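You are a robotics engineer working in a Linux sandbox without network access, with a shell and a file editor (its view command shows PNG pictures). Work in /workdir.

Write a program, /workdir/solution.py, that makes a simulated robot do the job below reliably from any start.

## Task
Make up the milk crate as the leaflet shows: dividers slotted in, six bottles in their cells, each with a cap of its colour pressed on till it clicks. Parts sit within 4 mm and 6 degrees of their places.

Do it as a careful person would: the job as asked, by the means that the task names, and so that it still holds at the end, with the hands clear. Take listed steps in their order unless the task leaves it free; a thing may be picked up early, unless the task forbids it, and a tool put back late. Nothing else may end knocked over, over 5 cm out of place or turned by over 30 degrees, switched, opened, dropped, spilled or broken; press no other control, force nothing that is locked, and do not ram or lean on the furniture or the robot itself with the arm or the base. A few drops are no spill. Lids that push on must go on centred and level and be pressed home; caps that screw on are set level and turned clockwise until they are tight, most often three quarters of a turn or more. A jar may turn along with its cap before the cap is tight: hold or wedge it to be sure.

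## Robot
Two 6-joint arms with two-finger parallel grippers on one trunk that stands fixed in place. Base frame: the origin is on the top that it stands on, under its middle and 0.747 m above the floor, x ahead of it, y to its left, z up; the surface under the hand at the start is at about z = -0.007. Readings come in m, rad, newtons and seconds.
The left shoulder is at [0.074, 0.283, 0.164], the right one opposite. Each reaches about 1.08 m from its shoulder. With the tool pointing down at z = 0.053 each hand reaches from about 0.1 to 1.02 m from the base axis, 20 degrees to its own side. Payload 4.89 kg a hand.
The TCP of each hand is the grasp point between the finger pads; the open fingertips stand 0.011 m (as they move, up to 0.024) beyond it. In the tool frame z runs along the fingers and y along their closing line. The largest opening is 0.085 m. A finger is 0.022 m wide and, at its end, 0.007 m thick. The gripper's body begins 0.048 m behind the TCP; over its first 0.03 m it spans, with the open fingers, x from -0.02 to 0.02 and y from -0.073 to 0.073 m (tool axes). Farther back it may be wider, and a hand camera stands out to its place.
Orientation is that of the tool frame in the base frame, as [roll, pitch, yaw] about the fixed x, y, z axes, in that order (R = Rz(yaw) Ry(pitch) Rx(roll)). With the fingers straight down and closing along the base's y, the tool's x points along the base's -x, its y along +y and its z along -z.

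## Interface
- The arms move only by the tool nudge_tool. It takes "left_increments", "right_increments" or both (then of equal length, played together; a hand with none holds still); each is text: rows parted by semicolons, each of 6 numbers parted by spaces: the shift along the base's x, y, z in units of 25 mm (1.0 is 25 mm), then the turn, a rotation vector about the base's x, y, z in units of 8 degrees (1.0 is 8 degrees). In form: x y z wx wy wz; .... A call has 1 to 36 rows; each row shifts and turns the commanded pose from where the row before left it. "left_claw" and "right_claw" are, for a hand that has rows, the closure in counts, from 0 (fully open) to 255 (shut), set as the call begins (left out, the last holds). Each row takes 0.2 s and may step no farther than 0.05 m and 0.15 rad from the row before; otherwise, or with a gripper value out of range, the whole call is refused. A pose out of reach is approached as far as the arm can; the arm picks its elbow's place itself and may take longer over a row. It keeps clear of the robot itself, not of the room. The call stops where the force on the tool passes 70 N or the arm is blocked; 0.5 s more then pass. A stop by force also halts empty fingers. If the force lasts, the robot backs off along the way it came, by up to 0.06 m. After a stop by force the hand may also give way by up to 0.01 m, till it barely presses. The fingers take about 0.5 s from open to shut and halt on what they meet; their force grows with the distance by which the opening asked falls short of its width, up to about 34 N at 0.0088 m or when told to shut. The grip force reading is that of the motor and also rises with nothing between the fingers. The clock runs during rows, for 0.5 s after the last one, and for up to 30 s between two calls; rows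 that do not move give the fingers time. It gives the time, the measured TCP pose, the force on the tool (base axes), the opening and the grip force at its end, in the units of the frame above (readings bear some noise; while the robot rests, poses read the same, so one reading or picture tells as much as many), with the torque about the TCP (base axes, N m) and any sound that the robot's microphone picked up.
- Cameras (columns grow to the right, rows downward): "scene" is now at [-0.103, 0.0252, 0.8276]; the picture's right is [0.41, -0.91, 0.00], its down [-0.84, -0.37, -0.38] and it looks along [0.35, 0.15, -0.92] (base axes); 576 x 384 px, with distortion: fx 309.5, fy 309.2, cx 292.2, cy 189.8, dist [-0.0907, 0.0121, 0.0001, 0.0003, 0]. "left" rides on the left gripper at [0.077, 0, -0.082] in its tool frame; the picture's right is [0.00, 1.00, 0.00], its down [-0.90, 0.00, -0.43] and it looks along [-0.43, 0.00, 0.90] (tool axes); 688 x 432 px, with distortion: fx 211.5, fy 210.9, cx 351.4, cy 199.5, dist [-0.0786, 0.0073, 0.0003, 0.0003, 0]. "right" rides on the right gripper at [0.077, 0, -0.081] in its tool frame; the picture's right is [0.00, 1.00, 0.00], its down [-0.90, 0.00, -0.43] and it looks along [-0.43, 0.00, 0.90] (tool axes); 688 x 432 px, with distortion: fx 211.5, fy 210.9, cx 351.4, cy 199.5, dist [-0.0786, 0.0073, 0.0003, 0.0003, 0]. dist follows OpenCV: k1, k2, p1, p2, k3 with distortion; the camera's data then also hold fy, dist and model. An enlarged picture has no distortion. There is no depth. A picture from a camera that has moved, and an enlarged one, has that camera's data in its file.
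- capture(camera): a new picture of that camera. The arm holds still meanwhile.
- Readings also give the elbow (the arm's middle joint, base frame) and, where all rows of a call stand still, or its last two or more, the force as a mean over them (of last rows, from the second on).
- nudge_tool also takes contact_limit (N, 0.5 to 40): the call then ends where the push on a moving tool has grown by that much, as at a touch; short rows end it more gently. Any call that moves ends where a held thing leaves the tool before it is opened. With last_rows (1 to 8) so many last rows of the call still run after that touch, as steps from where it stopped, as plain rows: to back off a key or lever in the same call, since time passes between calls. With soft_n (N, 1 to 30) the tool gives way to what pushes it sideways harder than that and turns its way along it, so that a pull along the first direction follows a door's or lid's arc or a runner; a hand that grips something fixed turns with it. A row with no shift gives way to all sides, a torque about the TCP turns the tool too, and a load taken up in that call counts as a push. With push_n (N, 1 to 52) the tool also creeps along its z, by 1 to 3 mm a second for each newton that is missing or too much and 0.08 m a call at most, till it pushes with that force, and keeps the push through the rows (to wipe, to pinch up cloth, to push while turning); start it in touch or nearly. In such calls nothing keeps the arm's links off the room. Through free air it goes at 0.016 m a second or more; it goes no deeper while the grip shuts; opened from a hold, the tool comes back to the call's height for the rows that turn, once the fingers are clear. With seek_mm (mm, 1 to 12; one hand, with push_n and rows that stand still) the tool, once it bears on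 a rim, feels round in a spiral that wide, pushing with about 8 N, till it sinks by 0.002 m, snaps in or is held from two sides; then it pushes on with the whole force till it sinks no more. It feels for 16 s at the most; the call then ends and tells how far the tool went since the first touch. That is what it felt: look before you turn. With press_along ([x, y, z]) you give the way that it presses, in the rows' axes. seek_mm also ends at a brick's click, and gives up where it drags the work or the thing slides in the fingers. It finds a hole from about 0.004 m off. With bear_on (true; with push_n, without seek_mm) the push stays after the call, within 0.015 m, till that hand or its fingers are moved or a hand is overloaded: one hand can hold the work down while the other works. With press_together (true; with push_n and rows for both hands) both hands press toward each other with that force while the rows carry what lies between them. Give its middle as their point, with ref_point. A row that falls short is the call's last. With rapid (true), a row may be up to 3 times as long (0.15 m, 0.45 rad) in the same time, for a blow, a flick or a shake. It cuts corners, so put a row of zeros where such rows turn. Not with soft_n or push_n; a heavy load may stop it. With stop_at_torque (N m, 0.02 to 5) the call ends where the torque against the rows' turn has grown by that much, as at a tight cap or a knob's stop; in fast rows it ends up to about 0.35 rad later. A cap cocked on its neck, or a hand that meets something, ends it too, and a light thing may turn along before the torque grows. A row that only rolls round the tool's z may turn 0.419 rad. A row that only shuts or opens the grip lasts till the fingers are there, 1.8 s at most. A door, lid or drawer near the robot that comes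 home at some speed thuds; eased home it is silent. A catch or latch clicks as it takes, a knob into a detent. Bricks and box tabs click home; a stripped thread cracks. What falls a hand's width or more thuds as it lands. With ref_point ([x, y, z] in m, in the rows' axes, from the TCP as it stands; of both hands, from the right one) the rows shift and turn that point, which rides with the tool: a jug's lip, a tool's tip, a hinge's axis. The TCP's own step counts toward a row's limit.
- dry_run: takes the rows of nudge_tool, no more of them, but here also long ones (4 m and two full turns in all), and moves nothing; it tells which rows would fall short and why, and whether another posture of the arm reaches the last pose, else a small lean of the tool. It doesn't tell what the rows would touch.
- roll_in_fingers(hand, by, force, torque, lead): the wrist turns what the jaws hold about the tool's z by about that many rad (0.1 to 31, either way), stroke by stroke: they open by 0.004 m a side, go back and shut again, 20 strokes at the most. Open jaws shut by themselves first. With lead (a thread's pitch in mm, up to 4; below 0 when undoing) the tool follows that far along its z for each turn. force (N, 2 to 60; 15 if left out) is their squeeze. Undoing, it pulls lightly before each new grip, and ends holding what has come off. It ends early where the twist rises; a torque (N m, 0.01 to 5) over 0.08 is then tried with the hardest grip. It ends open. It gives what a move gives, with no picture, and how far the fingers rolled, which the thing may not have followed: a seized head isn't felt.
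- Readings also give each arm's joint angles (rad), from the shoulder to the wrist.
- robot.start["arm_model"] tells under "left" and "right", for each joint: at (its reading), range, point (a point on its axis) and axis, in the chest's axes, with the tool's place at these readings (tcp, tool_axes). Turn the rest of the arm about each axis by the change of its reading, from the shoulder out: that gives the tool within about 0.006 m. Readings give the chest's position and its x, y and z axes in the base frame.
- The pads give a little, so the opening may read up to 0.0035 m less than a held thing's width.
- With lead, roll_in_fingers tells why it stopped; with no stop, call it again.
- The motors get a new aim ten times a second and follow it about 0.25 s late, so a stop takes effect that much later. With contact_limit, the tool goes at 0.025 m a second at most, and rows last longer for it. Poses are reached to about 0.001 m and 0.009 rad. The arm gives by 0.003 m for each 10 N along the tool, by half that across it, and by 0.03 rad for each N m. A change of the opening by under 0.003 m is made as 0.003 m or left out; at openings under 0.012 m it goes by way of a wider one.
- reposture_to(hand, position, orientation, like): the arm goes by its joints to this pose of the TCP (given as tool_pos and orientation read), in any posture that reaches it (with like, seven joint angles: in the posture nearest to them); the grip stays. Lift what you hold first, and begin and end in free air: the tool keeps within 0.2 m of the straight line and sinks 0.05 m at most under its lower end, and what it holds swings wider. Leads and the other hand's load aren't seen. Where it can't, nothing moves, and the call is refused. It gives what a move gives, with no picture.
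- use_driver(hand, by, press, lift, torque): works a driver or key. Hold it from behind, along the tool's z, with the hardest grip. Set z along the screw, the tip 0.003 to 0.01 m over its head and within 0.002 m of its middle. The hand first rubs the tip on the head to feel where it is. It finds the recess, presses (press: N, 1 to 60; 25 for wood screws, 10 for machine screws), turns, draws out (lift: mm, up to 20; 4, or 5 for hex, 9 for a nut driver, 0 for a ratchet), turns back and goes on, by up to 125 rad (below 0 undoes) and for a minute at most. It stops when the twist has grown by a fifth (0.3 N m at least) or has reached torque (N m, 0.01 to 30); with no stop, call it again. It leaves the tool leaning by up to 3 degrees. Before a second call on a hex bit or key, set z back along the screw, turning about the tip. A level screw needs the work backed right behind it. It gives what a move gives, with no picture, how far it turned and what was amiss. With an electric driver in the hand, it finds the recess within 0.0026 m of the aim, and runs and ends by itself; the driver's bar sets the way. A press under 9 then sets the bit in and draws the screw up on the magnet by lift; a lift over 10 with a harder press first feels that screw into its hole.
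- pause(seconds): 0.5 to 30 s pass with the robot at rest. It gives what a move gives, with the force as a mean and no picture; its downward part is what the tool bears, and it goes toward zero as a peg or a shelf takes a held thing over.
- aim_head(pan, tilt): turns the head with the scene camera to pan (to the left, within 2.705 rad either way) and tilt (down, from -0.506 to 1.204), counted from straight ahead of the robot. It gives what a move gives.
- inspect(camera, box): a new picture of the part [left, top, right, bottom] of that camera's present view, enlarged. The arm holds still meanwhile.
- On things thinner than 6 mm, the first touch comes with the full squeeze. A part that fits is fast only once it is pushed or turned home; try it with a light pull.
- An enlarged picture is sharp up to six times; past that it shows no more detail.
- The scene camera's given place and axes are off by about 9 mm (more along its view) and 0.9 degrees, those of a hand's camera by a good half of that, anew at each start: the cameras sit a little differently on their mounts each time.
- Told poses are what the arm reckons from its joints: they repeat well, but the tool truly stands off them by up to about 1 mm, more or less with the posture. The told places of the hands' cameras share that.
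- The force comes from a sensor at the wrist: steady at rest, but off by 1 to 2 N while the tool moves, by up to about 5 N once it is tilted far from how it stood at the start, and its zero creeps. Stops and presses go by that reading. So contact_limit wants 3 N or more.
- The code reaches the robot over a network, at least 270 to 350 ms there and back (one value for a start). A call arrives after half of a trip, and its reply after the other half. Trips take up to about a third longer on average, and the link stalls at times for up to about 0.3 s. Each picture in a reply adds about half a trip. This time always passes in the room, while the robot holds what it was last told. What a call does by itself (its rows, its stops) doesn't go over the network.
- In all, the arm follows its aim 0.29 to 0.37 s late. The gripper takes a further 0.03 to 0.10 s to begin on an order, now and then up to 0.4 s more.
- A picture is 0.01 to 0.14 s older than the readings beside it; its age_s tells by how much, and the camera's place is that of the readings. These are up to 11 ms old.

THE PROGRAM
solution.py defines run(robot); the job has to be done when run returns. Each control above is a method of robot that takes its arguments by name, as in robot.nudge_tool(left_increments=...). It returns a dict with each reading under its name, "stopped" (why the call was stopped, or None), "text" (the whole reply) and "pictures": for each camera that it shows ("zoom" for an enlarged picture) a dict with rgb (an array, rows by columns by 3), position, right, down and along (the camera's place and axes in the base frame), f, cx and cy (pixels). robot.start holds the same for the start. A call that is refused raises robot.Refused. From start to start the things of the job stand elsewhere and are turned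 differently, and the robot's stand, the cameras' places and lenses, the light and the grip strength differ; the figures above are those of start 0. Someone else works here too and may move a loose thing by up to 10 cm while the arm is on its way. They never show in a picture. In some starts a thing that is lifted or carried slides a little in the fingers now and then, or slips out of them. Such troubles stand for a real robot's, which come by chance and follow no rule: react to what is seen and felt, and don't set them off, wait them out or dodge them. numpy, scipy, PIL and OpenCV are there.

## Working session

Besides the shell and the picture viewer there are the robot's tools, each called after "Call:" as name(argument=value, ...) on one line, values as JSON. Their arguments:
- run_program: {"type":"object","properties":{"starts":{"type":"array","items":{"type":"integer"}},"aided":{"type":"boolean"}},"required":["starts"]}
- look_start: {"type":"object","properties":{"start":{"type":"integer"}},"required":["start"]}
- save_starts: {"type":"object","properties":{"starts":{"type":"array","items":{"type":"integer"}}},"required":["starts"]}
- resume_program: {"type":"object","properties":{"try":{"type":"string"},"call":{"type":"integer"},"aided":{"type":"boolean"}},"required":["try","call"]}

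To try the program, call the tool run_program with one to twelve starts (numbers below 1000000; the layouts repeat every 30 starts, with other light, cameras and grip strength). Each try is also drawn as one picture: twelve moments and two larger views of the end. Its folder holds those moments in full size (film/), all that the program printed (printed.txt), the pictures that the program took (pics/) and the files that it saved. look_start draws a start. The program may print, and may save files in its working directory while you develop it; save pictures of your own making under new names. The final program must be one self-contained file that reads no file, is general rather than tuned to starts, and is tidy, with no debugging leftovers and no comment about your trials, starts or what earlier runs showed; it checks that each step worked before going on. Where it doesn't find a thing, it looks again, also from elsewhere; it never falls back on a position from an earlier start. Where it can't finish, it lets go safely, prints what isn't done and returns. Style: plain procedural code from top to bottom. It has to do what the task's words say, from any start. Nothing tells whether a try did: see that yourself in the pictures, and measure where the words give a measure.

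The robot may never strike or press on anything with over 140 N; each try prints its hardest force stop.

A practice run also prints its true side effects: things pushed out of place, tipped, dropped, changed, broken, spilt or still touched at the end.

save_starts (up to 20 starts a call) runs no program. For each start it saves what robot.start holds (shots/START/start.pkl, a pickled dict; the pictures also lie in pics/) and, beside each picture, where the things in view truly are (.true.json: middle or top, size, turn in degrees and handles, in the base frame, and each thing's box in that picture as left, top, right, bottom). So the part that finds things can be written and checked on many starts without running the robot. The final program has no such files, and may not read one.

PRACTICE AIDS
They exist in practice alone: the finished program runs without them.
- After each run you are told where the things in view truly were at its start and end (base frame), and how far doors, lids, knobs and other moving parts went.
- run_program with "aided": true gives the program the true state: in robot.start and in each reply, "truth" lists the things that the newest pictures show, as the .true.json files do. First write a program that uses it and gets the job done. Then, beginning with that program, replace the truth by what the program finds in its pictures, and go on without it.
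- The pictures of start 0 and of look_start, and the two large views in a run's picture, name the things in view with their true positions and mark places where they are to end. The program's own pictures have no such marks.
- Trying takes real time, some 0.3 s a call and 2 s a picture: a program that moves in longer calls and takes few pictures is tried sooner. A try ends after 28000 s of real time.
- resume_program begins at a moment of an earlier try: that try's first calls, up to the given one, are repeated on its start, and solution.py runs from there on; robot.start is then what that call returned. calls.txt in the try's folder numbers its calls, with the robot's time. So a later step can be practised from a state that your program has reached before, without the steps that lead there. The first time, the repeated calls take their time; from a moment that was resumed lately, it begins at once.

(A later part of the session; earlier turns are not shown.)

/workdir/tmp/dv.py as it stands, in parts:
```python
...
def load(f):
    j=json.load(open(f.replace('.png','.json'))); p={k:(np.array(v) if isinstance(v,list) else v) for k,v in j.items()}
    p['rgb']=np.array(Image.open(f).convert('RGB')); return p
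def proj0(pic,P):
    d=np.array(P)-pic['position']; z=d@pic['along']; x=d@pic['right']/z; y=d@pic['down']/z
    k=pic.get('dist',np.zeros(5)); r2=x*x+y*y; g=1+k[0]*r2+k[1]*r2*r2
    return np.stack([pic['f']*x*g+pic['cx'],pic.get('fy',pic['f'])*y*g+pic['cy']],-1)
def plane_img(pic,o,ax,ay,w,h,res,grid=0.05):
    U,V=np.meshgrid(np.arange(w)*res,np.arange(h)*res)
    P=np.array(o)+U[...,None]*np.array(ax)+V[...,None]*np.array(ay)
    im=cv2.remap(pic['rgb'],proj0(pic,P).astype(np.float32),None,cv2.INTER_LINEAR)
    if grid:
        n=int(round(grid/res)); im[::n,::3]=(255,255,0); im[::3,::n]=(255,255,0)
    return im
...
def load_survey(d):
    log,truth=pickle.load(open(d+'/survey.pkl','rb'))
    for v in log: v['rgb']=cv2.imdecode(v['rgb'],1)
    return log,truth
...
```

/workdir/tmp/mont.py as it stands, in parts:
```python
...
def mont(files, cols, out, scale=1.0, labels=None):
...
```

```bash
cd /workdir && cat dev/p3_plan.py dev/p4_move.py dev/x4.py && cat tmp/dv.py tmp/mont.py
```

```text
# ---------------------------------------------------------------- planning free ways

BALLS_PER_LINK = (0, 4, 11, 3, 11, 4, 4, 6)
LINK_OF_BALL = np.repeat(np.arange(8), BALLS_PER_LINK)
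TRAVEL_MARGIN, LINK_MARGIN, OWN_MARGIN, ARM_MARGIN = 0.025, 0.012, 0.03, 0.06
NO_LOAD = np.zeros((0, 4))


def arm_balls(hand, joints, tool_balls):
    """Middles (poses, balls, 3) and radii of the balls that cover the arm and what rides on its tool."""
    position, axes, links = forward(hand, np.atleast_2d(joints))
    middles = [a + (b - a) * t for (a, b, _), n in zip(links, BALLS_PER_LINK) for t in np.linspace(0, 1, n)]
    riding = position[:, None] + tool_balls[:, :3] @ np.swapaxes(axes, 1, 2)
    radii = np.r_[np.repeat([r for _, _, r in links], BALLS_PER_LINK), tool_balls[:, 3]]
    return np.concatenate([np.stack(middles, 1), riding], 1), radii, links


def room_left(job, hand, joints, tool_balls, solids):
    """For each pose and ball: the room to the table and the solids, and the room to spare to the robot itself."""
    middles, radii, links = arm_balls(hand, joints, tool_balls)
    link = np.r_[LINK_OF_BALL, np.full(len(tool_balls), 8)]
    room = np.minimum(solid_distance(middles, solids + ROBOT_STAND), middles[..., 2] - job.table) - radii
    foot, top, radius = forward(OTHER[hand], np.zeros(6))[2][0]
    spare = segment_distance(middles, foot, top) - radius - ARM_MARGIN
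    for own, first in ((0, 4), (1, 4), (2, 6), (4, 8)):
        start, end, radius = links[own]
        distance = segment_distance(middles[:, link >= first], start[:, None], end[:, None]) - radius - OWN_MARGIN
        spare[:, link >= first] = np.minimum(spare[:, link >= first], distance)
    return room, spare - radii


def within_limits(joints):
    """Whether the joints are inside their ranges, with the wrist well out from the shoulder's axis."""
    q2, q3, q4 = joints[..., 1], joints[..., 2], joints[..., 3]
    reach = UPPER_ARM * np.sin(q2) + FOREARM * np.sin(q2 + q3) + WRIST * np.cos(q2 + q3 - q4)
    return np.all((joints > JOINT_LOW) & (joints < JOINT_HIGH), -1) & (reach > 0.07)


def arms_apart(job, hand, middles, radii, other_joints):
    """The room between the balls of one arm, in each of its poses, and the other arm."""
    position, axes, links = forward(OTHER[hand], other_joints)
    hang = 0.12 if len(job.load[OTHER[hand]]) else -0.045
    links = links + [(position + axes @ [0.02, 0, -0.08], position + hang * axes[:, 2], 0.08)]
    return np.min([(segment_distance(middles, a, b) - r - radii).min(1) for a, b, r in links[1:]], 0)


def fill_in(corners, step):
    """Joint angles along straight legs between the corners, at most `step` apart."""
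    legs = [np.linspace(a, b, int(np.abs(b - a).max() / step) + 2)[1:] for a, b in zip(corners, corners[1:])]
    return np.concatenate([[corners[0]]] + legs)


def find_route(job, hand, start, goal, tool_balls, solids, other_joints=None):
    """Corners of a free way in joint angles, or None. No ball needs more room than it has at the two ends."""
    def slack(joints):
        room, spare = room_left(job, hand, joints, tool_balls, solids)
        room[:, :BALLS_PER_LINK[1]] += TRAVEL_MARGIN - LINK_MARGIN
        columns = [room - TRAVEL_MARGIN, spare]
        if other_joints is not None:
            apart = arms_apart(job, hand, *arm_balls(hand, joints, tool_balls)[:2], other_joints)
            columns.append(apart[:, None] - ARM_MARGIN)
        return np.concatenate(columns, 1)

    def free(joints):
        level = forward(hand, joints)[1][:, 2] @ axes[0, 2] > least_level
        return level & np.all(slack(joints) >= allowed, 1)

    ends = np.array([start, goal])
    positions, axes, _ = forward(hand, ends)
    allowed = np.minimum(slack(ends).min(0) - 0.002, 0)
    keeps_level = len(tool_balls) > len(hand_balls(0)) and axes[0, 2] @ axes[1, 2] > 0.98
    least_level = 0.95 if keeps_level else -1.0
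    shoulder = slice(0, BALLS_PER_LINK[1])
    if np.any(slack(fill_in(ends, 0.08))[:, shoulder] < allowed[shoulder]):
        return None
    if free(fill_in(ends, 0.03)).all():
        return ends

    chance = np.random.default_rng(0)
    stops = [(p + rise * UP, a) for p, a in zip(positions, axes) for rise in (0.03, 0.07, 0.12, 0.2)]
    for share in chance.uniform(-0.1, 1.1, 150):
        position, between, _ = forward(hand, start + np.clip(share, 0, 1) * (goal - start))
        spin = yaw_of(between) - yaw_of(axes[0]) + chance.normal(0, 0.4)
        stops.append((position + chance.normal([0, 0, 0.1], [0.09, 0.09, 0.07]),
                      turn(spin * UP) @ axes[0] if keeps_level else between))
    stops = inverse(hand, *map(np.array, zip(*stops)))
    stops = stops[within_limits(stops)]
    corners = np.concatenate([ends, stops[free(stops)][:40] if len(stops) else stops])
    cost = np.linalg.norm((corners[:, None] - corners) * [1, 1, 1, 0.5, 0.5, 0.3], axis=-1) + 0.15
    checked = set()
    for _ in range(150):
        before = dijkstra(cost, indices=1, return_predecessors=True)[1]
        if before[0] < 0:
            return None
        way = [0]
        while way[-1] != 1:
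            way.append(before[way[-1]])
        for leg in zip(way, way[1:]):
            if leg not in checked and not free(fill_in(corners[list(leg)], 0.03)).all():
                cost[leg] = cost[leg[::-1]] = np.inf
                break
            checked.add(leg)
        else:
            return corners[way]
    return None


def way_aside(job, hand, swept, tool_balls):
    """A route that takes the other arm clear of these poses of `hand` (one corner if it is clear), or None."""
    other = OTHER[hand]
    now = joints_of(job, other)
    middles, radii, _ = arm_balls(hand, swept, tool_balls)
    if arms_apart(job, hand, middles, radii, now).min() > ARM_MARGIN:
        return now[None]
    rests = [np.array([swing, lean, bend, lean + bend, np.pi / 2, np.clip(now[5], -1.5, 1.5)])
             for swing in np.r_[now[0], np.arange(-1.4, 1.7, 0.2)]
             for lean, bend in ((-0.45, 1.75), (-0.8, 1.5), (-0.45, 0.9))]
    rests.sort(key=lambda rest: abs(rest[0] + 0.3) + abs(rest[2] - 1.75))
    clear = (rest for rest in rests if arms_apart(job, hand, middles, radii, rest).min() > ARM_MARGIN + 0.01)
    for rest in itertools.islice(clear, 30):
        route = find_route(job, other, now, rest, riding_balls(job, other), solids_of(job.things), joints_of(job, hand))
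        if route is not None and room_left(job, other, rest, NO_LOAD, solids_of(job.things))[0].min() > min(
                LINK_MARGIN, room_left(job, other, now, NO_LOAD, solids_of(job.things))[0].min() - 0.001):
            return route
    return None


# ---------------------------------------------------------------- moving


def tool_pose(job, hand):
    angles = job.reading[hand + "_orientation"]
    return np.array(job.reading[hand + "_tool_pos"]), Rotation.from_euler("xyz", angles).as_matrix()


def joints_of(job, hand):
    return inverse(hand, *job.aim[hand])


def finger_gap(job, hand):
    return job.reading[hand + "_finger_gap"]


def riding_balls(job, hand):
    return np.r_[hand_balls(finger_gap(job, hand)), job.load[hand]]


def play(job, hand, positions, axes, gap=None, **options):
    """Send the tool through the poses, one a row. Tells whether it got to the last one."""
    if gap is not None:
        options[hand + "_claw"] = claw_count(gap)
    positions = np.concatenate([[job.aim[hand][0]], positions])
    axes = np.concatenate([[job.aim[hand][1]], axes])
    rows = np.c_[np.diff(positions, axis=0) / 0.025, turn_between(axes[:-1], axes[1:]) / np.radians(8)]
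    for first in range(0, len(rows), 36):
        text = "; ".join(" ".join(f"{value:.4f}" for value in row) for row in rows[first:first + 36])
        job.reading = job.robot.nudge_tool(**{hand + "_increments": text}, **options)
        job.heard += str(job.reading.get("heard", ""))
        position, now = tool_pose(job, hand)
        if job.reading["stopped"] or "out of reach" in job.reading["text"]:
            job.aim[hand] = position, now
            if "as much as was asked" in job.reading["text"]:
                line = unit(positions[-1] - positions[0])
                job.aim[hand] = positions[0] + line * (line @ (position - positions[0])), axes[-1]
            return False
    job.aim[hand] = positions[-1], axes[-1]
    return True


def glide(job, hand, position, axes=None, step=0.035, **options):
    """Move the tool in a straight line."""
    start, start_axes = job.aim[hand]
    spin = np.zeros(3) if axes is None else turn_between(start_axes, axes)
    rows = int(max(np.linalg.norm(position - start) / step, np.linalg.norm(spin) / 0.12)) + 1
    shares = np.arange(1, rows + 1)[:, None] / rows
    return play(job, hand, start + shares * (position - start), turn(shares * spin) @ start_axes, **options)


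def set_fingers(job, hand, gap, rows=2):
    position, axes = job.aim[hand]
    play(job, hand, [position] * rows, [axes] * rows, gap)


def follow(job, hand, route, gap=None):
    """Drive along a planned route, easing in and out of each leg."""
    if len(route) < 2:
        return True
    joints = []
    for start, end in zip(route, route[1:]):
        fine = np.linspace(start, end, 41)
        positions, axes, _ = forward(hand, fine)
        rows = np.max([np.linalg.norm(np.diff(positions, axis=0), axis=1) / 0.046,
                       np.linalg.norm(turn_between(axes[:-1], axes[1:]), axis=1) / 0.14,
                       np.abs(np.diff(fine, axis=0)).max(1) / 0.2 + 1e-6], 0)
        rows = np.r_[0, np.cumsum(rows)]
        marks = np.cumsum(np.r_[0.5, np.ones(int(rows[-1])), 0.5])
        joints += [start + share * (end - start)
                   for share in np.interp(marks / marks[-1] * rows[-1], rows, np.linspace(0, 1, 41))]
    arrived = play(job, hand, *forward(hand, np.array(joints))[:2], gap)
    # The commanded pose is never told, so the reckoning of it is drawn toward the readings in free air.
    (aim, aim_axes), (position, axes) = job.aim[hand], tool_pose(job, hand)
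    job.aim[hand] = aim + 0.3 * (position - aim), turn(0.3 * turn_between(aim_axes, axes)) @ aim_axes
    return arrived


def travel(job, hand, poses, gap=None):
    """Go to the first of the poses that there is a free way to. Tells whether the tool got there."""
    balls, solids = riding_balls(job, hand), solids_of(job.things)
    if gap is not None:
        balls = np.r_[hand_balls(max(gap, finger_gap(job, hand))), job.load[hand]]
    for position, axes in poses:
        goal = inverse(hand, position, axes)
        if not within_limits(goal):
            continue
        room, spare = room_left(job, hand, [joints_of(job, hand), goal], balls, solids)
        if spare[1].min() < 0 or np.any(room[1] < np.minimum(room[0] - 0.002, 0.02)):
            continue
        route = find_route(job, hand, joints_of(job, hand), goal, balls, solids)
        aside = None if route is None else way_aside(job, hand, fill_in(route, 0.1), balls)
        if aside is not None and follow(job, OTHER[hand], aside) and follow(job, hand, route, gap):
            return True
    return False


import pickle,time
def proj(pic,P):
    d=np.array(P)-pic['position']; x=d@pic['right']/(d@pic['along']); y=d@pic['down']/(d@pic['along'])
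    k=pic.get('dist',np.zeros(5)); r2=x*x+y*y; g=1+k[0]*r2+k[1]*r2*r2
    return np.stack([pic['f']*x*g+pic['cx'],pic.get('fy',pic['f'])*y*g+pic['cy']],-1)
def run(robot):
    job=SimpleNamespace(robot=robot,reading=robot.start,heard='',table=-0.005,things=[],load={h:NO_LOAD for h in HANDS})
    job.aim={h:tool_pose(job,h) for h in HANDS}
    truth={}; log=[]
    def note(r):
        for t in r.get('truth',[]): truth[(t['name'],round(t['centre'][0],2),round(t['centre'][1],2))]=t
        job.things=[]
        for t in truth.values():
            k=[k for k in ('cap','bottle','crate','rack','long divider','short divider') if k in t['name']]
            if k: job.things.append(new_thing(k[0],[*t['centre'][:2],t['foot_top_z'][0]-(0.07 if t['tilt']>45 else 0)],turn(np.radians(t['yaw'])*UP)))
    def shot(h,tag,pts=None):
        r=robot.capture(camera=h); p=r['pictures'][h]; note(r)
        if pts is not None:
            u=proj(p,pts); b=np.r_[np.maximum(u.min(0)-12,0),np.minimum(u.max(0)+12,[688,432])]
            p=robot.inspect(camera=h,box=[int(v) for v in b])['pictures']['zoom']
        log.append(dict(p,camera=h,tag=tag,tool={g:tool_pose(job,g) for g in HANDS},joints={g:joints_of(job,g) for g in HANDS},gap={g:finger_gap(job,g) for g in HANDS}))
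    note(robot.start)
    for h in HANDS:
        p=job.aim[h][0].copy(); p[2]=0.38; glide(job,h,p,step=0.045)
        q=joints_of(job,h); g=np.array([q[0],-0.2,1.63,1.43-0.25,np.pi/2,0.0])
        follow(job,h,np.array([q,g]))
    job.reading=robot.aim_head(pan=0.0,tilt=1.2)
    shot('scene','A')
    for h in HANDS: shot(h,'A')
    for h in ('right','left'):
        m=MIRROR[h]; s=m[1]
        for tag,xy,yaw,tl in (('out',(0.25,-0.66),np.pi/2,0.45),('in',(0.14,-0.10),-np.pi/2,0.3),('mid',(0.46,-0.12),np.pi,0.4)):
            poses=[((np.array([*xy,0.38])*(1-k)+k*np.array([0.45,-0.3,0.38]))*m,tool_axes(yaw*s,tl)) for k in (0,0.25,0.5,0.75)]
            ok=travel(job,h,poses); print(h,tag,ok,job.aim[h][0].round(3),job.reading['t'])
            if ok: shot(h,tag)
        crate=[t for t in job.things if t.kind=='crate'][0]
        pts=in_base(crate,[[a*0.102,b*0.07,z] for a in(-1,1) for b in(-1,1) for z in (0,0.066)])
        c=crate.position+0.066*UP; q1=inverse(h,c,tool_axes(np.pi))[0]
        for dy,tilt,dist in ((-1.6,0,0.25),(0,0.45,0.3),(1.6,0,0.25),(2.7,0.0,0.3)):
            poses=[]
            for extra in (0,0.04,0.08,0.12):
                R=tool_axes(np.pi+s*(q1+dy),tilt)
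                poses.append((c-R@(np.array([0.077,0,-0.082])+(dist+extra)*np.array([-0.2,0,0.98])),R))
            ok=travel(job,h,poses); print(h,'cal',ok,job.aim[h][0].round(3),job.reading['t'])
            if ok: shot(h,'cal',pts)
        if h=='right':
            d=[t for t in job.things if t.kind=='long divider'][0]; sh=[t for t in job.things if t.kind=='short divider']
            c=np.mean([t.position for t in sh+[d]],0)+0.074*UP
            R=tool_axes(yaw_of(d.axes))
            ok=travel(job,h,[(c-R@(np.array([0.077,0,-0.082])+dist*np.array([-0.1,0,0.98])),R) for dist in (0.22,0.26,0.3)])
            if ok: shot(h,'rack',c+np.array([[a*0.1,b*0.1,0] for a in(-1,1) for b in(-1,1)]))
    for v in log: v['rgb']=cv2.imencode('.png',v['rgb'])[1]
    pickle.dump((log,list(truth.values())),open('survey.pkl','wb'))
    print('\n'*3000)
import json,cv2,numpy as np,glob,pickle,os,sys
from PIL import Image
np.set_printoptions(precision=4,suppress=True,linewidth=200)
def load(f):
    j=json.load(open(f.replace('.png','.json'))); p={k:(np.array(v) if isinstance(v,list) else v) for k,v in j.items()}
    p['rgb']=np.array(Image.open(f).convert('RGB')); return p
def proj0(pic,P):
    d=np.array(P)-pic['position']; z=d@pic['along']; x=d@pic['right']/z; y=d@pic['down']/z
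    k=pic.get('dist',np.zeros(5)); r2=x*x+y*y; g=1+k[0]*r2+k[1]*r2*r2
    return np.stack([pic['f']*x*g+pic['cx'],pic.get('fy',pic['f'])*y*g+pic['cy']],-1)
def plane_img(pic,o,ax,ay,w,h,res,grid=0.05):
    U,V=np.meshgrid(np.arange(w)*res,np.arange(h)*res)
    P=np.array(o)+U[...,None]*np.array(ax)+V[...,None]*np.array(ay)
    im=cv2.remap(pic['rgb'],proj0(pic,P).astype(np.float32),None,cv2.INTER_LINEAR)
    if grid:
        n=int(round(grid/res)); im[::n,::3]=(255,255,0); im[::3,::n]=(255,255,0)
    return im
def save(im,f='tmp/m1.png'): Image.fromarray(im).save(f)
def load_survey(d):
    log,truth=pickle.load(open(d+'/survey.pkl','rb'))
    for v in log: v['rgb']=cv2.imdecode(v['rgb'],1)
    return log,truth
sys.path.insert(0,'/workdir/tmp')
from mont import mont
import sys
from PIL import Image, ImageDraw
def mont(files, cols, out, scale=1.0, labels=None):
    ims=[Image.open(f).convert('RGB') if isinstance(f,str) else Image.fromarray(f) for f in files]
    w=max(i.width for i in ims); h=max(i.height for i in ims)
    w=int(w*scale);h=int(h*scale)
    rows=(len(ims)+cols-1)//cols
    M=Image.new('RGB',(w*cols,h*rows))
    for k,i in enumerate(ims):
        i=i.resize((int(i.width*scale),int(i.height*scale)),Image.LANCZOS)
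        if labels: ImageDraw.Draw(i).text((3,3),str(labels[k]),fill=(255,255,0))
        M.paste(i,((k%cols)*w,(k//cols)*h))
    M.save(out)
if __name__=='__main__':
    mont(sys.argv[4:],int(sys.argv[1]),sys.argv[2],float(sys.argv[3]),sys.argv[4:])
```

```bash
cd /workdir && cat > tmp/a.py <<'E'
exec(open('tmp/dv.py').read())
log,truth=load_survey('runs/008_start4')
for t in truth: print(t)
print([(v['camera'],v['tag'],v['rgb'].shape) for v in log])
sv=[v for v in log if v['tag'] in('A','out','in','mid')]
mont([v['rgb'] for v in sv],3,'tmp/m1.png',0.9,[v['camera']+v['tag'] for v in sv])
sv=[v for v in log if v['tag'] in('cal','rack')]
mont([v['rgb'] for v in sv],3,'tmp/m2.png',0.7,[v['camera']+v['tag'] for v in sv])
print({k:v for k,v in log[-1].items() if k!='rgb'})
E
python3 tmp/a.py
```

```text
{'name': 'milk crate', 'centre': [0.263, 0.161, 0.026], 'size': [0.204, 0.14, 0.066], 'yaw': -174.0, 'tilt': 0, 'foot_top_z': [-0.007, 0.059]}
{'name': 'long divider', 'centre': [0.399, -0.111, 0.038], 'size': [0.186, 0.004, 0.074], 'yaw': -60.0, 'tilt': 0, 'foot_top_z': [0.001, 0.075]}
{'name': 'short divider', 'centre': [0.32, -0.155, 0.038], 'size': [0.122, 0.004, 0.074], 'yaw': -60.0, 'tilt': 0, 'foot_top_z': [0.001, 0.075]}
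{'name': 'short divider', 'centre': [0.36, -0.133, 0.038], 'size': [0.122, 0.004, 0.074], 'yaw': -60.0, 'tilt': 0, 'foot_top_z': [0.001, 0.075]}
{'name': 'whole milk bottle', 'centre': [0.427, 0.414, 0.066], 'size': [0.056, 0.056, 0.146], 'yaw': 95.0, 'tilt': 0, 'foot_top_z': [-0.007, 0.139]}
{'name': 'whole milk bottle', 'centre': [0.233, 0.306, 0.066], 'size': [0.056, 0.056, 0.146], 'yaw': -99.0, 'tilt': 0, 'foot_top_z': [-0.007, 0.139]}
{'name': 'semi-skimmed milk bottle', 'centre': [0.078, 0.165, 0.066], 'size': [0.056, 0.056, 0.146], 'yaw': 24.0, 'tilt': 0, 'foot_top_z': [-0.007, 0.139]}
{'name': 'semi-skimmed milk bottle', 'centre': [0.228, 0.438, 0.066], 'size': [0.056, 0.056, 0.146], 'yaw': 13.0, 'tilt': 0, 'foot_top_z': [-0.007, 0.139]}
{'name': 'skimmed milk bottle', 'centre': [0.048, 0.546, 0.066], 'size': [0.056, 0.056, 0.146], 'yaw': 54.0, 'tilt': 0, 'foot_top_z': [-0.007, 0.139]}
{'name': 'skimmed milk bottle', 'centre': [-0.125, 0.259, 0.021], 'size': [0.056, 0.056, 0.146], 'yaw': 90.0, 'tilt': 90, 'foot_top_z': [-0.014, 0.056]}
{'name': 'blue bottle cap', 'centre': [0.184, -0.203, 0.0], 'size': [0.044, 0.044, 0.014], 'yaw': -104.0, 'tilt': 0, 'foot_top_z': [-0.007, 0.007]}
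{'name': 'blue bottle cap', 'centre': [0.289, 0.036, 0.0], 'size': [0.044, 0.044, 0.014], 'yaw': 67.0, 'tilt': 0, 'foot_top_z': [-0.007, 0.007]}
{'name': 'green bottle cap', 'centre': [0.382, 0.04, 0.0], 'size': [0.044, 0.044, 0.014], 'yaw': 104.0, 'tilt': 0, 'foot_top_z': [-0.007, 0.007]}
{'name': 'green bottle cap', 'centre': [0.27, -0.312, 0.0], 'size': [0.044, 0.044, 0.014], 'yaw': 148.0, 'tilt': 0, 'foot_top_z': [-0.007, 0.007]}
{'name': 'red bottle cap', 'centre': [0.209, -0.049, 0.0], 'size': [0.044, 0.044, 0.014], 'yaw': -12.0, 'tilt': 0, 'foot_top_z': [-0.007, 0.007]}
{'name': 'red bottle cap', 'centre': [0.094, -0.061, 0.0], 'size': [0.044, 0.044, 0.014], 'yaw': 31.0, 'tilt': 0, 'foot_top_z': [-0.007, 0.007]}
[('scene', 'A', (384, 576, 3)), ('left', 'A', (432, 688, 3)), ('right', 'A', (432, 688, 3)), ('right', 'out', (432, 688, 3)), ('right', 'in', (432, 688, 3)), ('right', 'mid', (432, 688, 3)), ('right', 'cal', (433, 688, 3)), ('right', 'cal', (433, 688, 3)), ('right', 'cal', (433, 688, 3)), ('right', 'cal', (433, 688, 3)), ('right', 'rack', (433, 688, 3)), ('left', 'in', (432, 688, 3)), ('left', 'mid', (432, 688, 3)), ('left', 'cal', (433, 688, 3)), ('left', 'cal', (433, 688, 3)), ('left', 'cal', (433, 688, 3)), ('left', 'cal', (433, 688, 3))]
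{'position': array([0.3196, 0.1584, 0.3482]), 'right': array([-0.0441, -0.999 , -0.0015]), 'down': array([-0.9036,  0.0393,  0.4266]), 'along': array([-0.4261,  0.0202, -0.9045]), 'f': 460.4, 'cx': 361.6, 'cy': 367.9, 'age_s': 0.114, 'camera': 'left', 'tag': 'cal', 'tool': {'left': (array([0.2462, 0.1612, 0.2709]), array([[ 0.999 , -0.045 ,  0.0061],
       [-0.045 , -0.999 ,  0.0013],
       [ 0.006 , -0.0016, -1.    ]])), 'right': (array([ 0.3739, -0.3462,  0.4099]), array([[-0.266 , -0.964 , -0.0021],
       [-0.964 ,  0.266 , -0.0015],
       [ 0.002 ,  0.0016, -1.    ]]))}, 'joints': {'left': array([ 0.5134, -0.4968,  2.1309,  1.6355,  1.572 , -2.6732]), 'right': array([-0.2001, -0.4497,  1.7495,  1.2993,  1.5702, -1.5002])}, 'gap': {'left': 0.085, 'right': 0.085}}
```

View /workdir/tmp/m1.png

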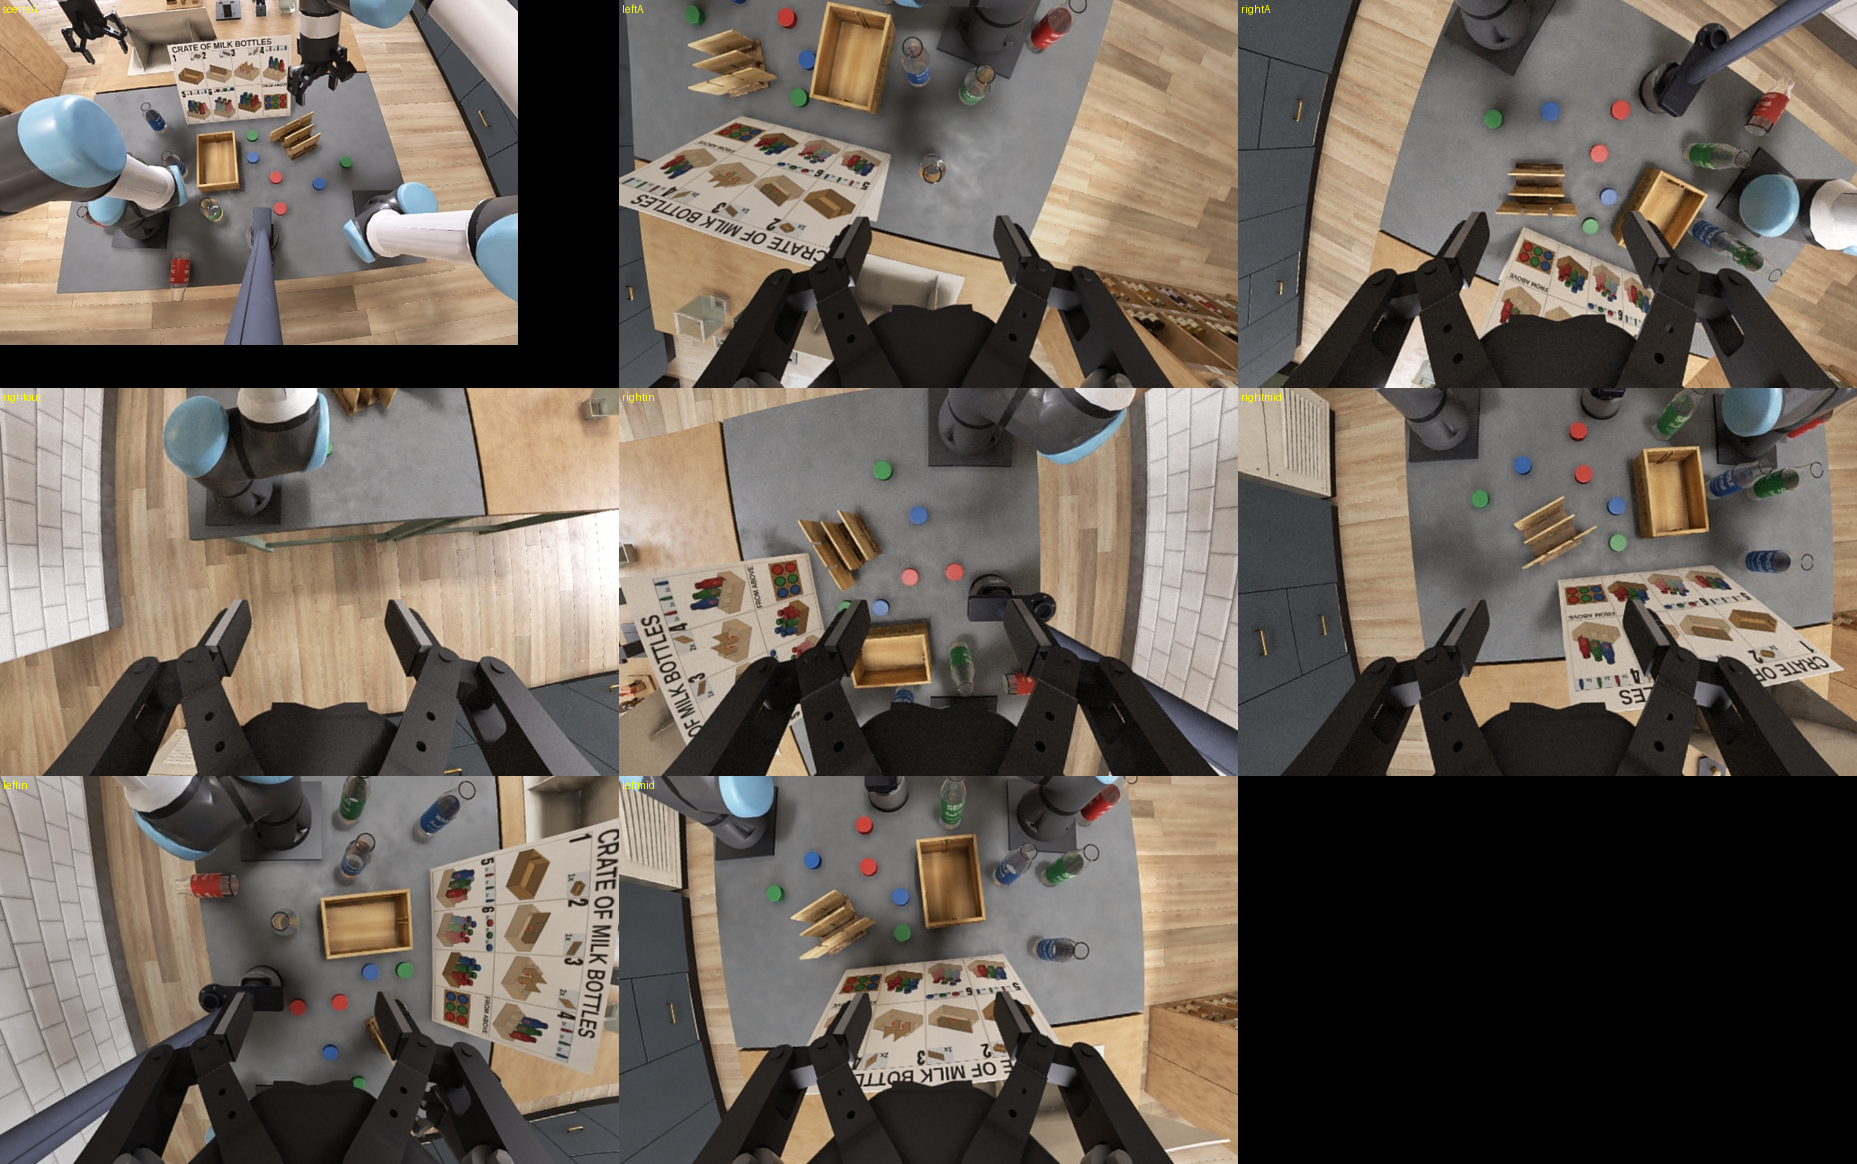

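View /workdir/tmp/m2.png

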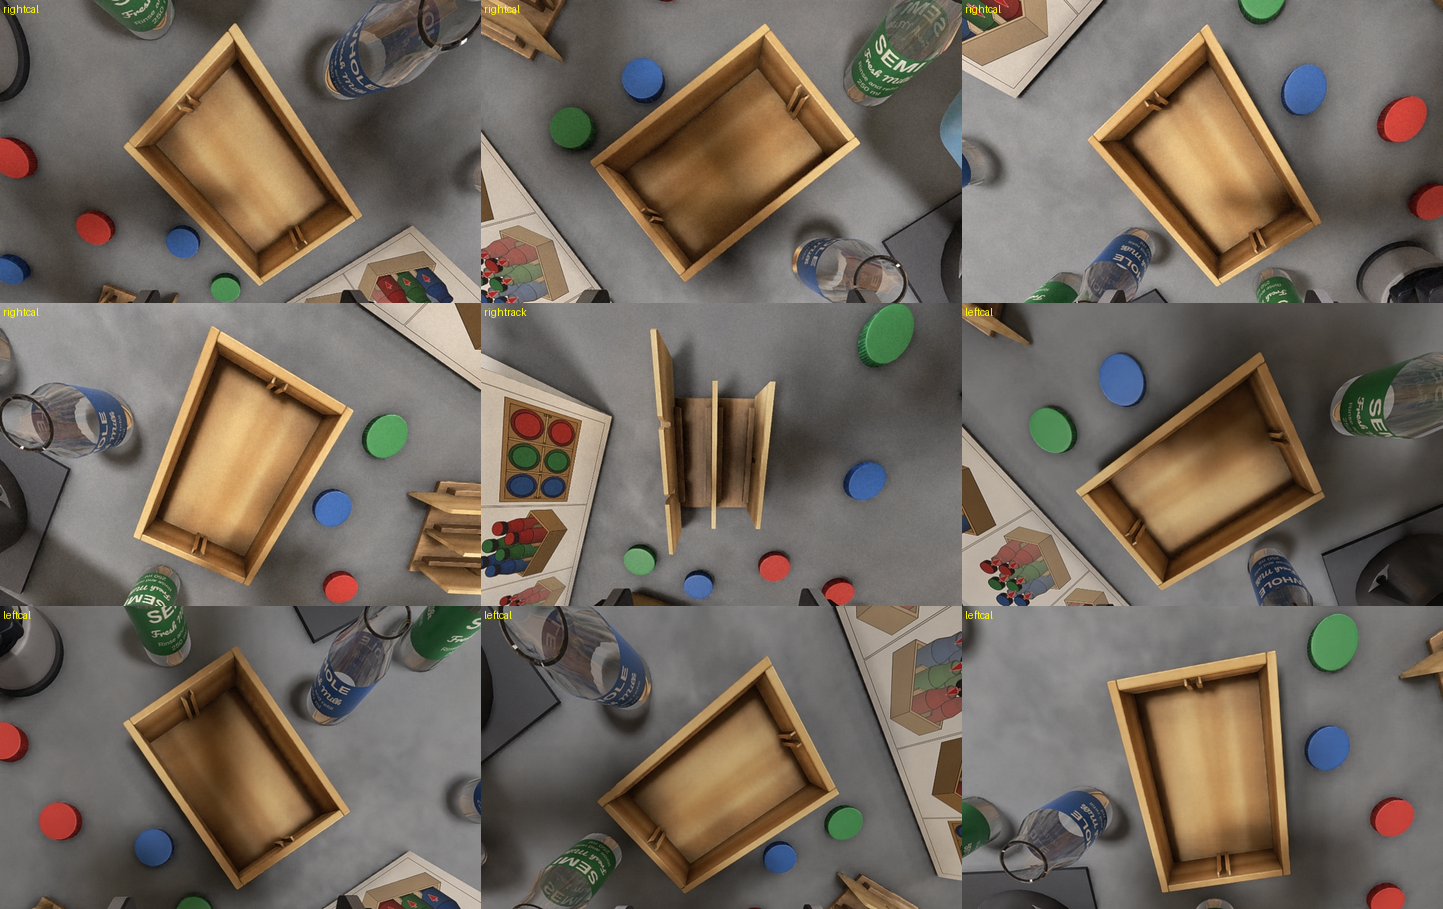

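```bash
cd /workdir && cat > tmp/a.py <<'E'
exec(open('tmp/dv.py').read())
ims=[];lab=[]
import glob
for d in sorted(glob.glob('runs/00[89]_start*'))[:14]:
    log,truth=load_survey(d)
    c=[t for t in truth if t['name']=='milk crate'][0]
    yaw=np.radians(c['yaw']); ex=np.array([np.cos(yaw),np.sin(yaw),0]); ey=np.array([-np.sin(yaw),np.cos(yaw),0]); C=np.array(c['centre'])
    for nm,n,a,hw,off in (('+y',ey,-ex,0.102,0.07),('-y',-ey,ex,0.102,0.07),('+x',ex,ey,0.07,0.102),('-x',-ex,-ey,0.07,0.102)):
        best=None
        for v in log:
            P=C+n*off; dvec=v['position']-P; s=(dvec@n)/np.linalg.norm(dvec)*v['f']/np.linalg.norm(dvec)
            u=proj0(v,P)
            if (P-v['position'])@v['along']>0.05 and 20<u[0]<v['rgb'].shape[1]-20 and 10<u[1]<(240 if v['f']<250 else 400) and (best is None or s>best[0]): best=(s,v)
        im=plane_img(best[1],C+n*off-a*0.11+np.array([0,0,0.045]),a,[0,0,-1],440,180,0.0005,0)
        ims.append(im);lab.append(d[-7:]+nm)
mont(ims,4,'tmp/m1.png',0.8,lab)
E
python3 tmp/a.py
```

```text
(no output)
```

View /workdir/tmp/m1.png

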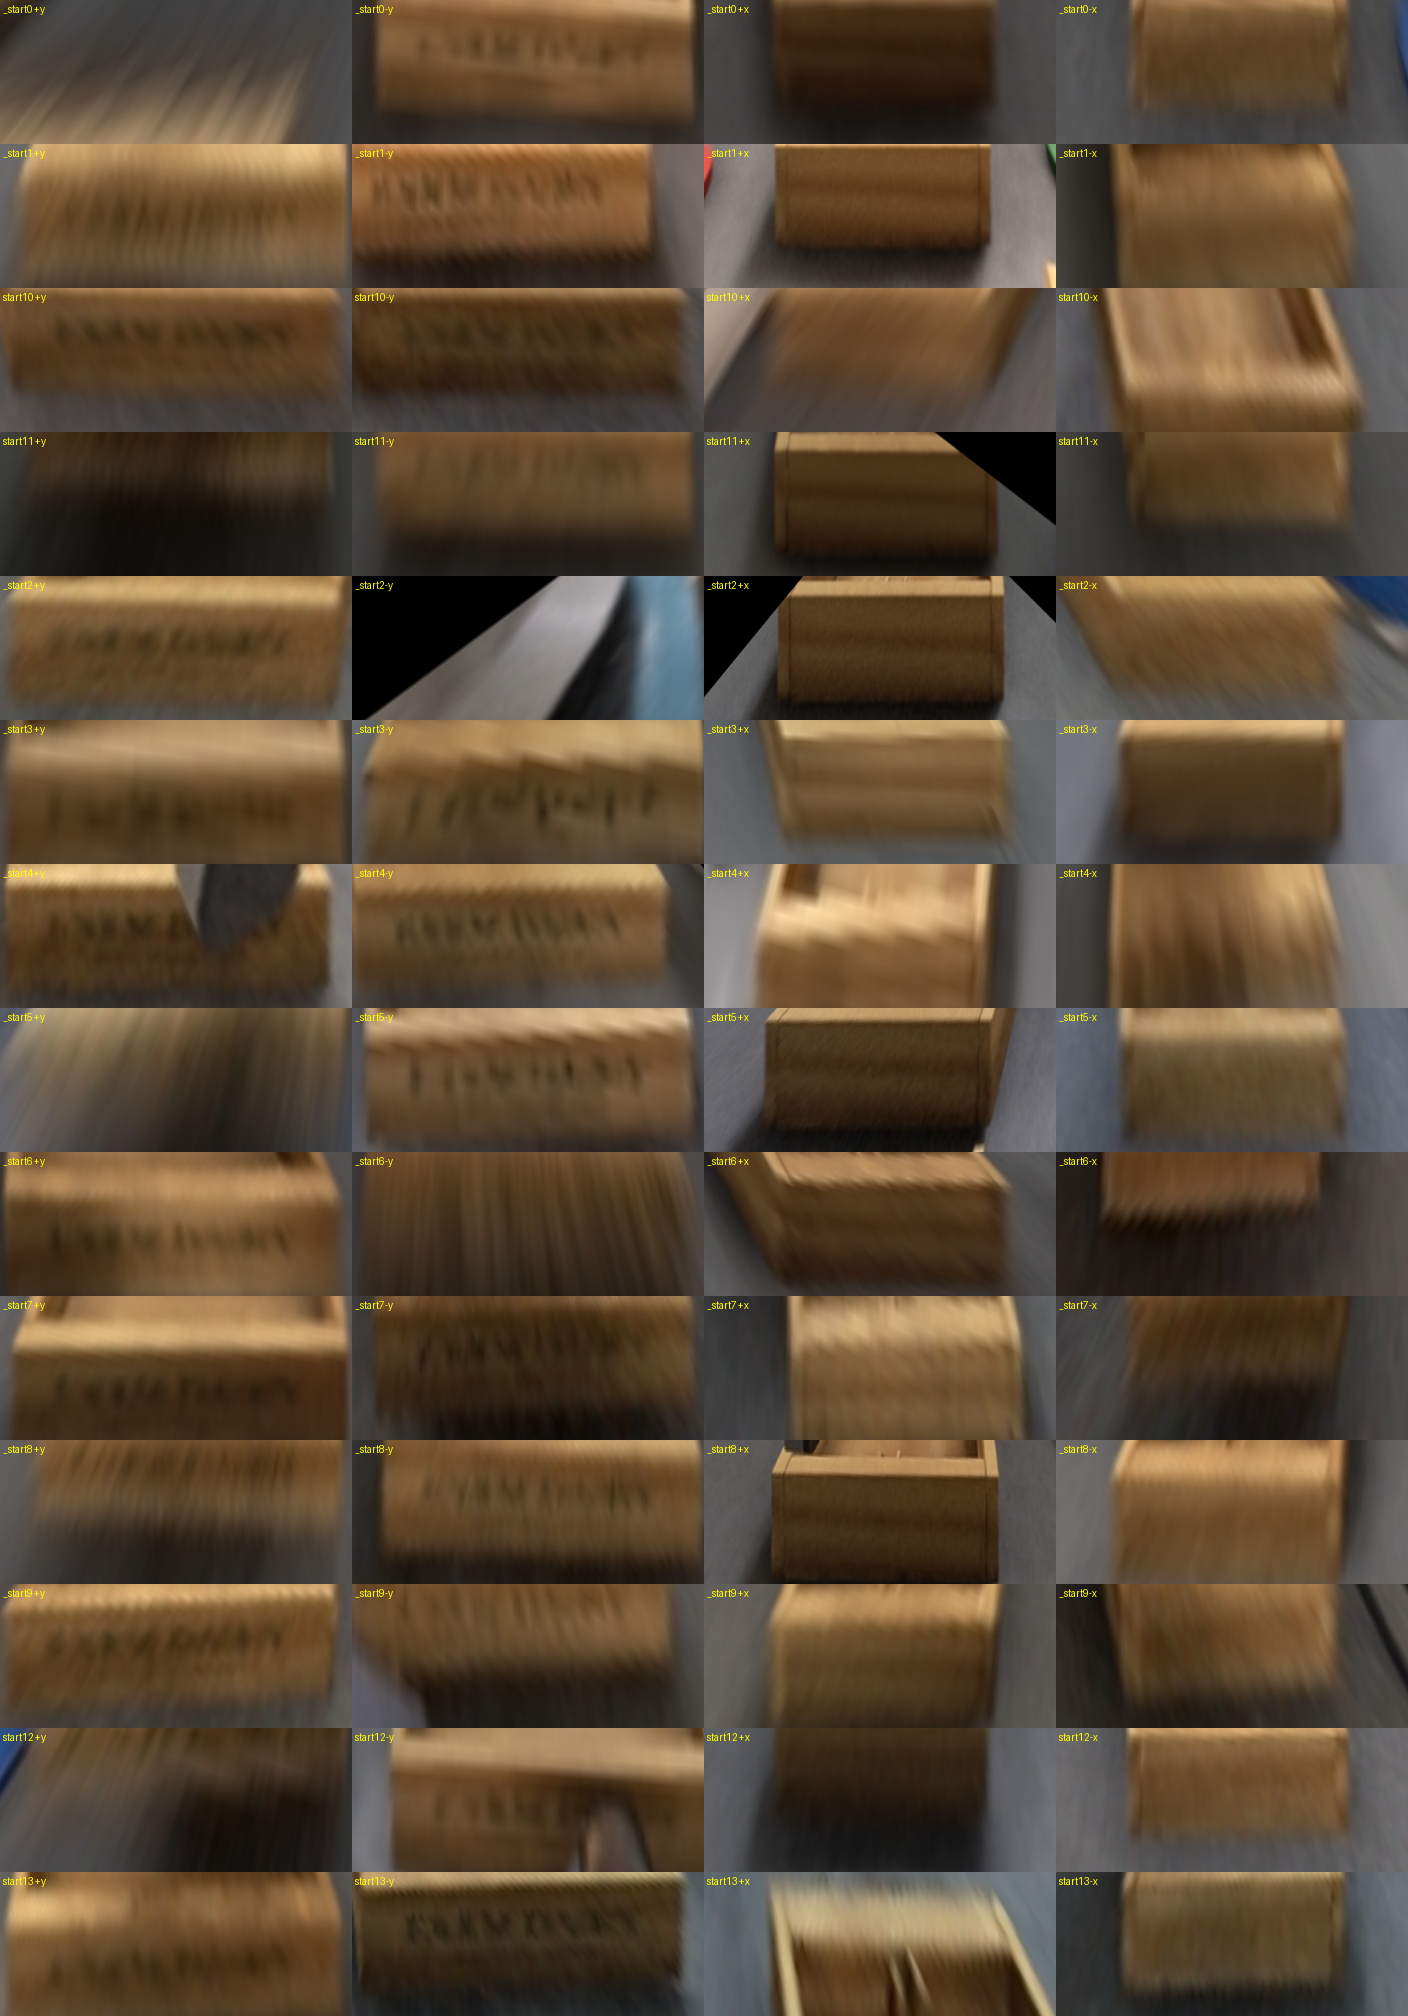

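```bash
cd /workdir && cat > tmp/a.py <<'E'
exec(open('tmp/dv.py').read())
import glob
D=sorted(glob.glob('runs/00[89]_start*')+glob.glob('runs/010_start*'),key=lambda d:int(d.split('start')[1]))
D=[d for d in D if os.path.exists(d+'/survey.pkl')]
ims=[];lab=[]
for d in D:
    log,truth=load_survey(d)
    v=[v for v in log if v['tag']=='mid'][0]
    ims.append(v['rgb'][:330,100:]);lab.append(d[-7:])
mont(ims[:20],4,'tmp/m1.png',0.8,lab)
for s in range(30):
    seen={}
    for f in glob.glob(f'shots/{s}/pics/*.true.json'):
        j=json.load(open(f))
        for t in (j if isinstance(j,list) else j['things']): seen[t['name']]=t
    print(s,[(n,t.get('centre'),t.get('size'),t.get('yaw')) for n,t in seen.items() if 'leaf' in n or 'crate' in n or not any(k in n for k in('cap','bottle','divider'))])
E
python3 tmp/a.py
```

```text
0 [('milk crate', [0.395, 0.071, 0.026], [0.204, 0.14, 0.066], -86.0)]
1 [('milk crate', [0.299, -0.011, 0.027], [0.204, 0.14, 0.066], -72.0)]
2 [('milk crate', [0.256, -0.138, 0.029], [0.204, 0.14, 0.066], -52.0), ('leaflet', [0.607, 0.453, 0.129], [0.42, 0.193, 0.265], 125.0)]
3 [('milk crate', [0.248, 0.038, 0.025], [0.204, 0.14, 0.066], 93.0)]
4 [('milk crate', [0.263, 0.161, 0.026], [0.204, 0.14, 0.066], -174.0)]
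5 [('milk crate', [0.325, -0.039, 0.033], [0.204, 0.14, 0.066], -83.0)]
6 [('milk crate', [0.239, -0.082, 0.024], [0.204, 0.14, 0.066], -23.0)]
7 [('milk crate', [0.246, -0.028, 0.031], [0.204, 0.14, 0.066], -170.0), ('leaflet', [0.612, -0.1, 0.131], [0.42, 0.193, 0.265], -88.0)]
8 [('milk crate', [0.327, -0.049, 0.024], [0.204, 0.14, 0.066], -66.0)]
9 [('milk crate', [0.188, -0.066, 0.025], [0.204, 0.14, 0.066], -77.0)]
10 [('milk crate', [0.367, 0.088, 0.027], [0.204, 0.14, 0.066], 39.0), ('leaflet', [0.609, 0.061, 0.126], [0.42, 0.193, 0.265], -97.0)]
11 [('milk crate', [0.319, -0.023, 0.025], [0.204, 0.14, 0.066], -69.0), ('leaflet', [0.614, 0.013, 0.125], [0.42, 0.193, 0.265], -85.0)]
12 [('milk crate', [0.305, -0.029, 0.03], [0.204, 0.14, 0.066], -88.0)]
13 [('milk crate', [0.368, -0.003, 0.031], [0.204, 0.14, 0.066], 28.0), ('leaflet', [0.627, 0.034, 0.131], [0.42, 0.193, 0.265], -76.0)]
14 [('milk crate', [0.327, 0.053, 0.023], [0.204, 0.14, 0.066], -100.0)]
15 [('milk crate', [0.328, 0.096, 0.026], [0.204, 0.14, 0.066], -48.0)]
16 [('milk crate', [0.324, -0.145, 0.028], [0.204, 0.14, 0.066], -173.0)]
17 [('milk crate', [0.322, 0.034, 0.033], [0.204, 0.14, 0.066], -93.0)]
18 []
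19 [('milk crate', [0.285, -0.018, 0.024], [0.204, 0.14, 0.066], -99.0)]
20 [('milk crate', [0.297, 0.033, 0.026], [0.204, 0.14, 0.066], -2.0)]
21 [('milk crate', [0.29, 0.092, 0.032], [0.204, 0.14, 0.066], -81.0), ('leaflet', [0.822, 0.403, 0.132], [0.42, 0.193, 0.265], 101.0)]
22 [('milk crate', [0.396, 0.17, 0.027], [0.204, 0.14, 0.066], -177.0), ('leaflet', [0.615, 0.075, 0.127], [0.42, 0.193, 0.265], -89.0)]
23 [('milk crate', [0.394, -0.035, 0.031], [0.204, 0.14, 0.066], 97.0)]
24 [('milk crate', [0.385, 0.083, 0.027], [0.204, 0.14, 0.066], -94.0)]
25 [('milk crate', [0.236, -0.101, 0.031], [0.204, 0.14, 0.066], -62.0)]
26 [('milk crate', [0.275, -0.046, 0.028], [0.204, 0.14, 0.066], -95.0)]
27 [('milk crate', [0.317, -0.027, 0.024], [0.204, 0.14, 0.066], -87.0), ('leaflet', [0.629, -0.09, 0.124], [0.42, 0.193, 0.265], -88.0)]
28 []
29 [('milk crate', [0.345, -0.146, 0.025], [0.204, 0.14, 0.066], -178.0)]
```

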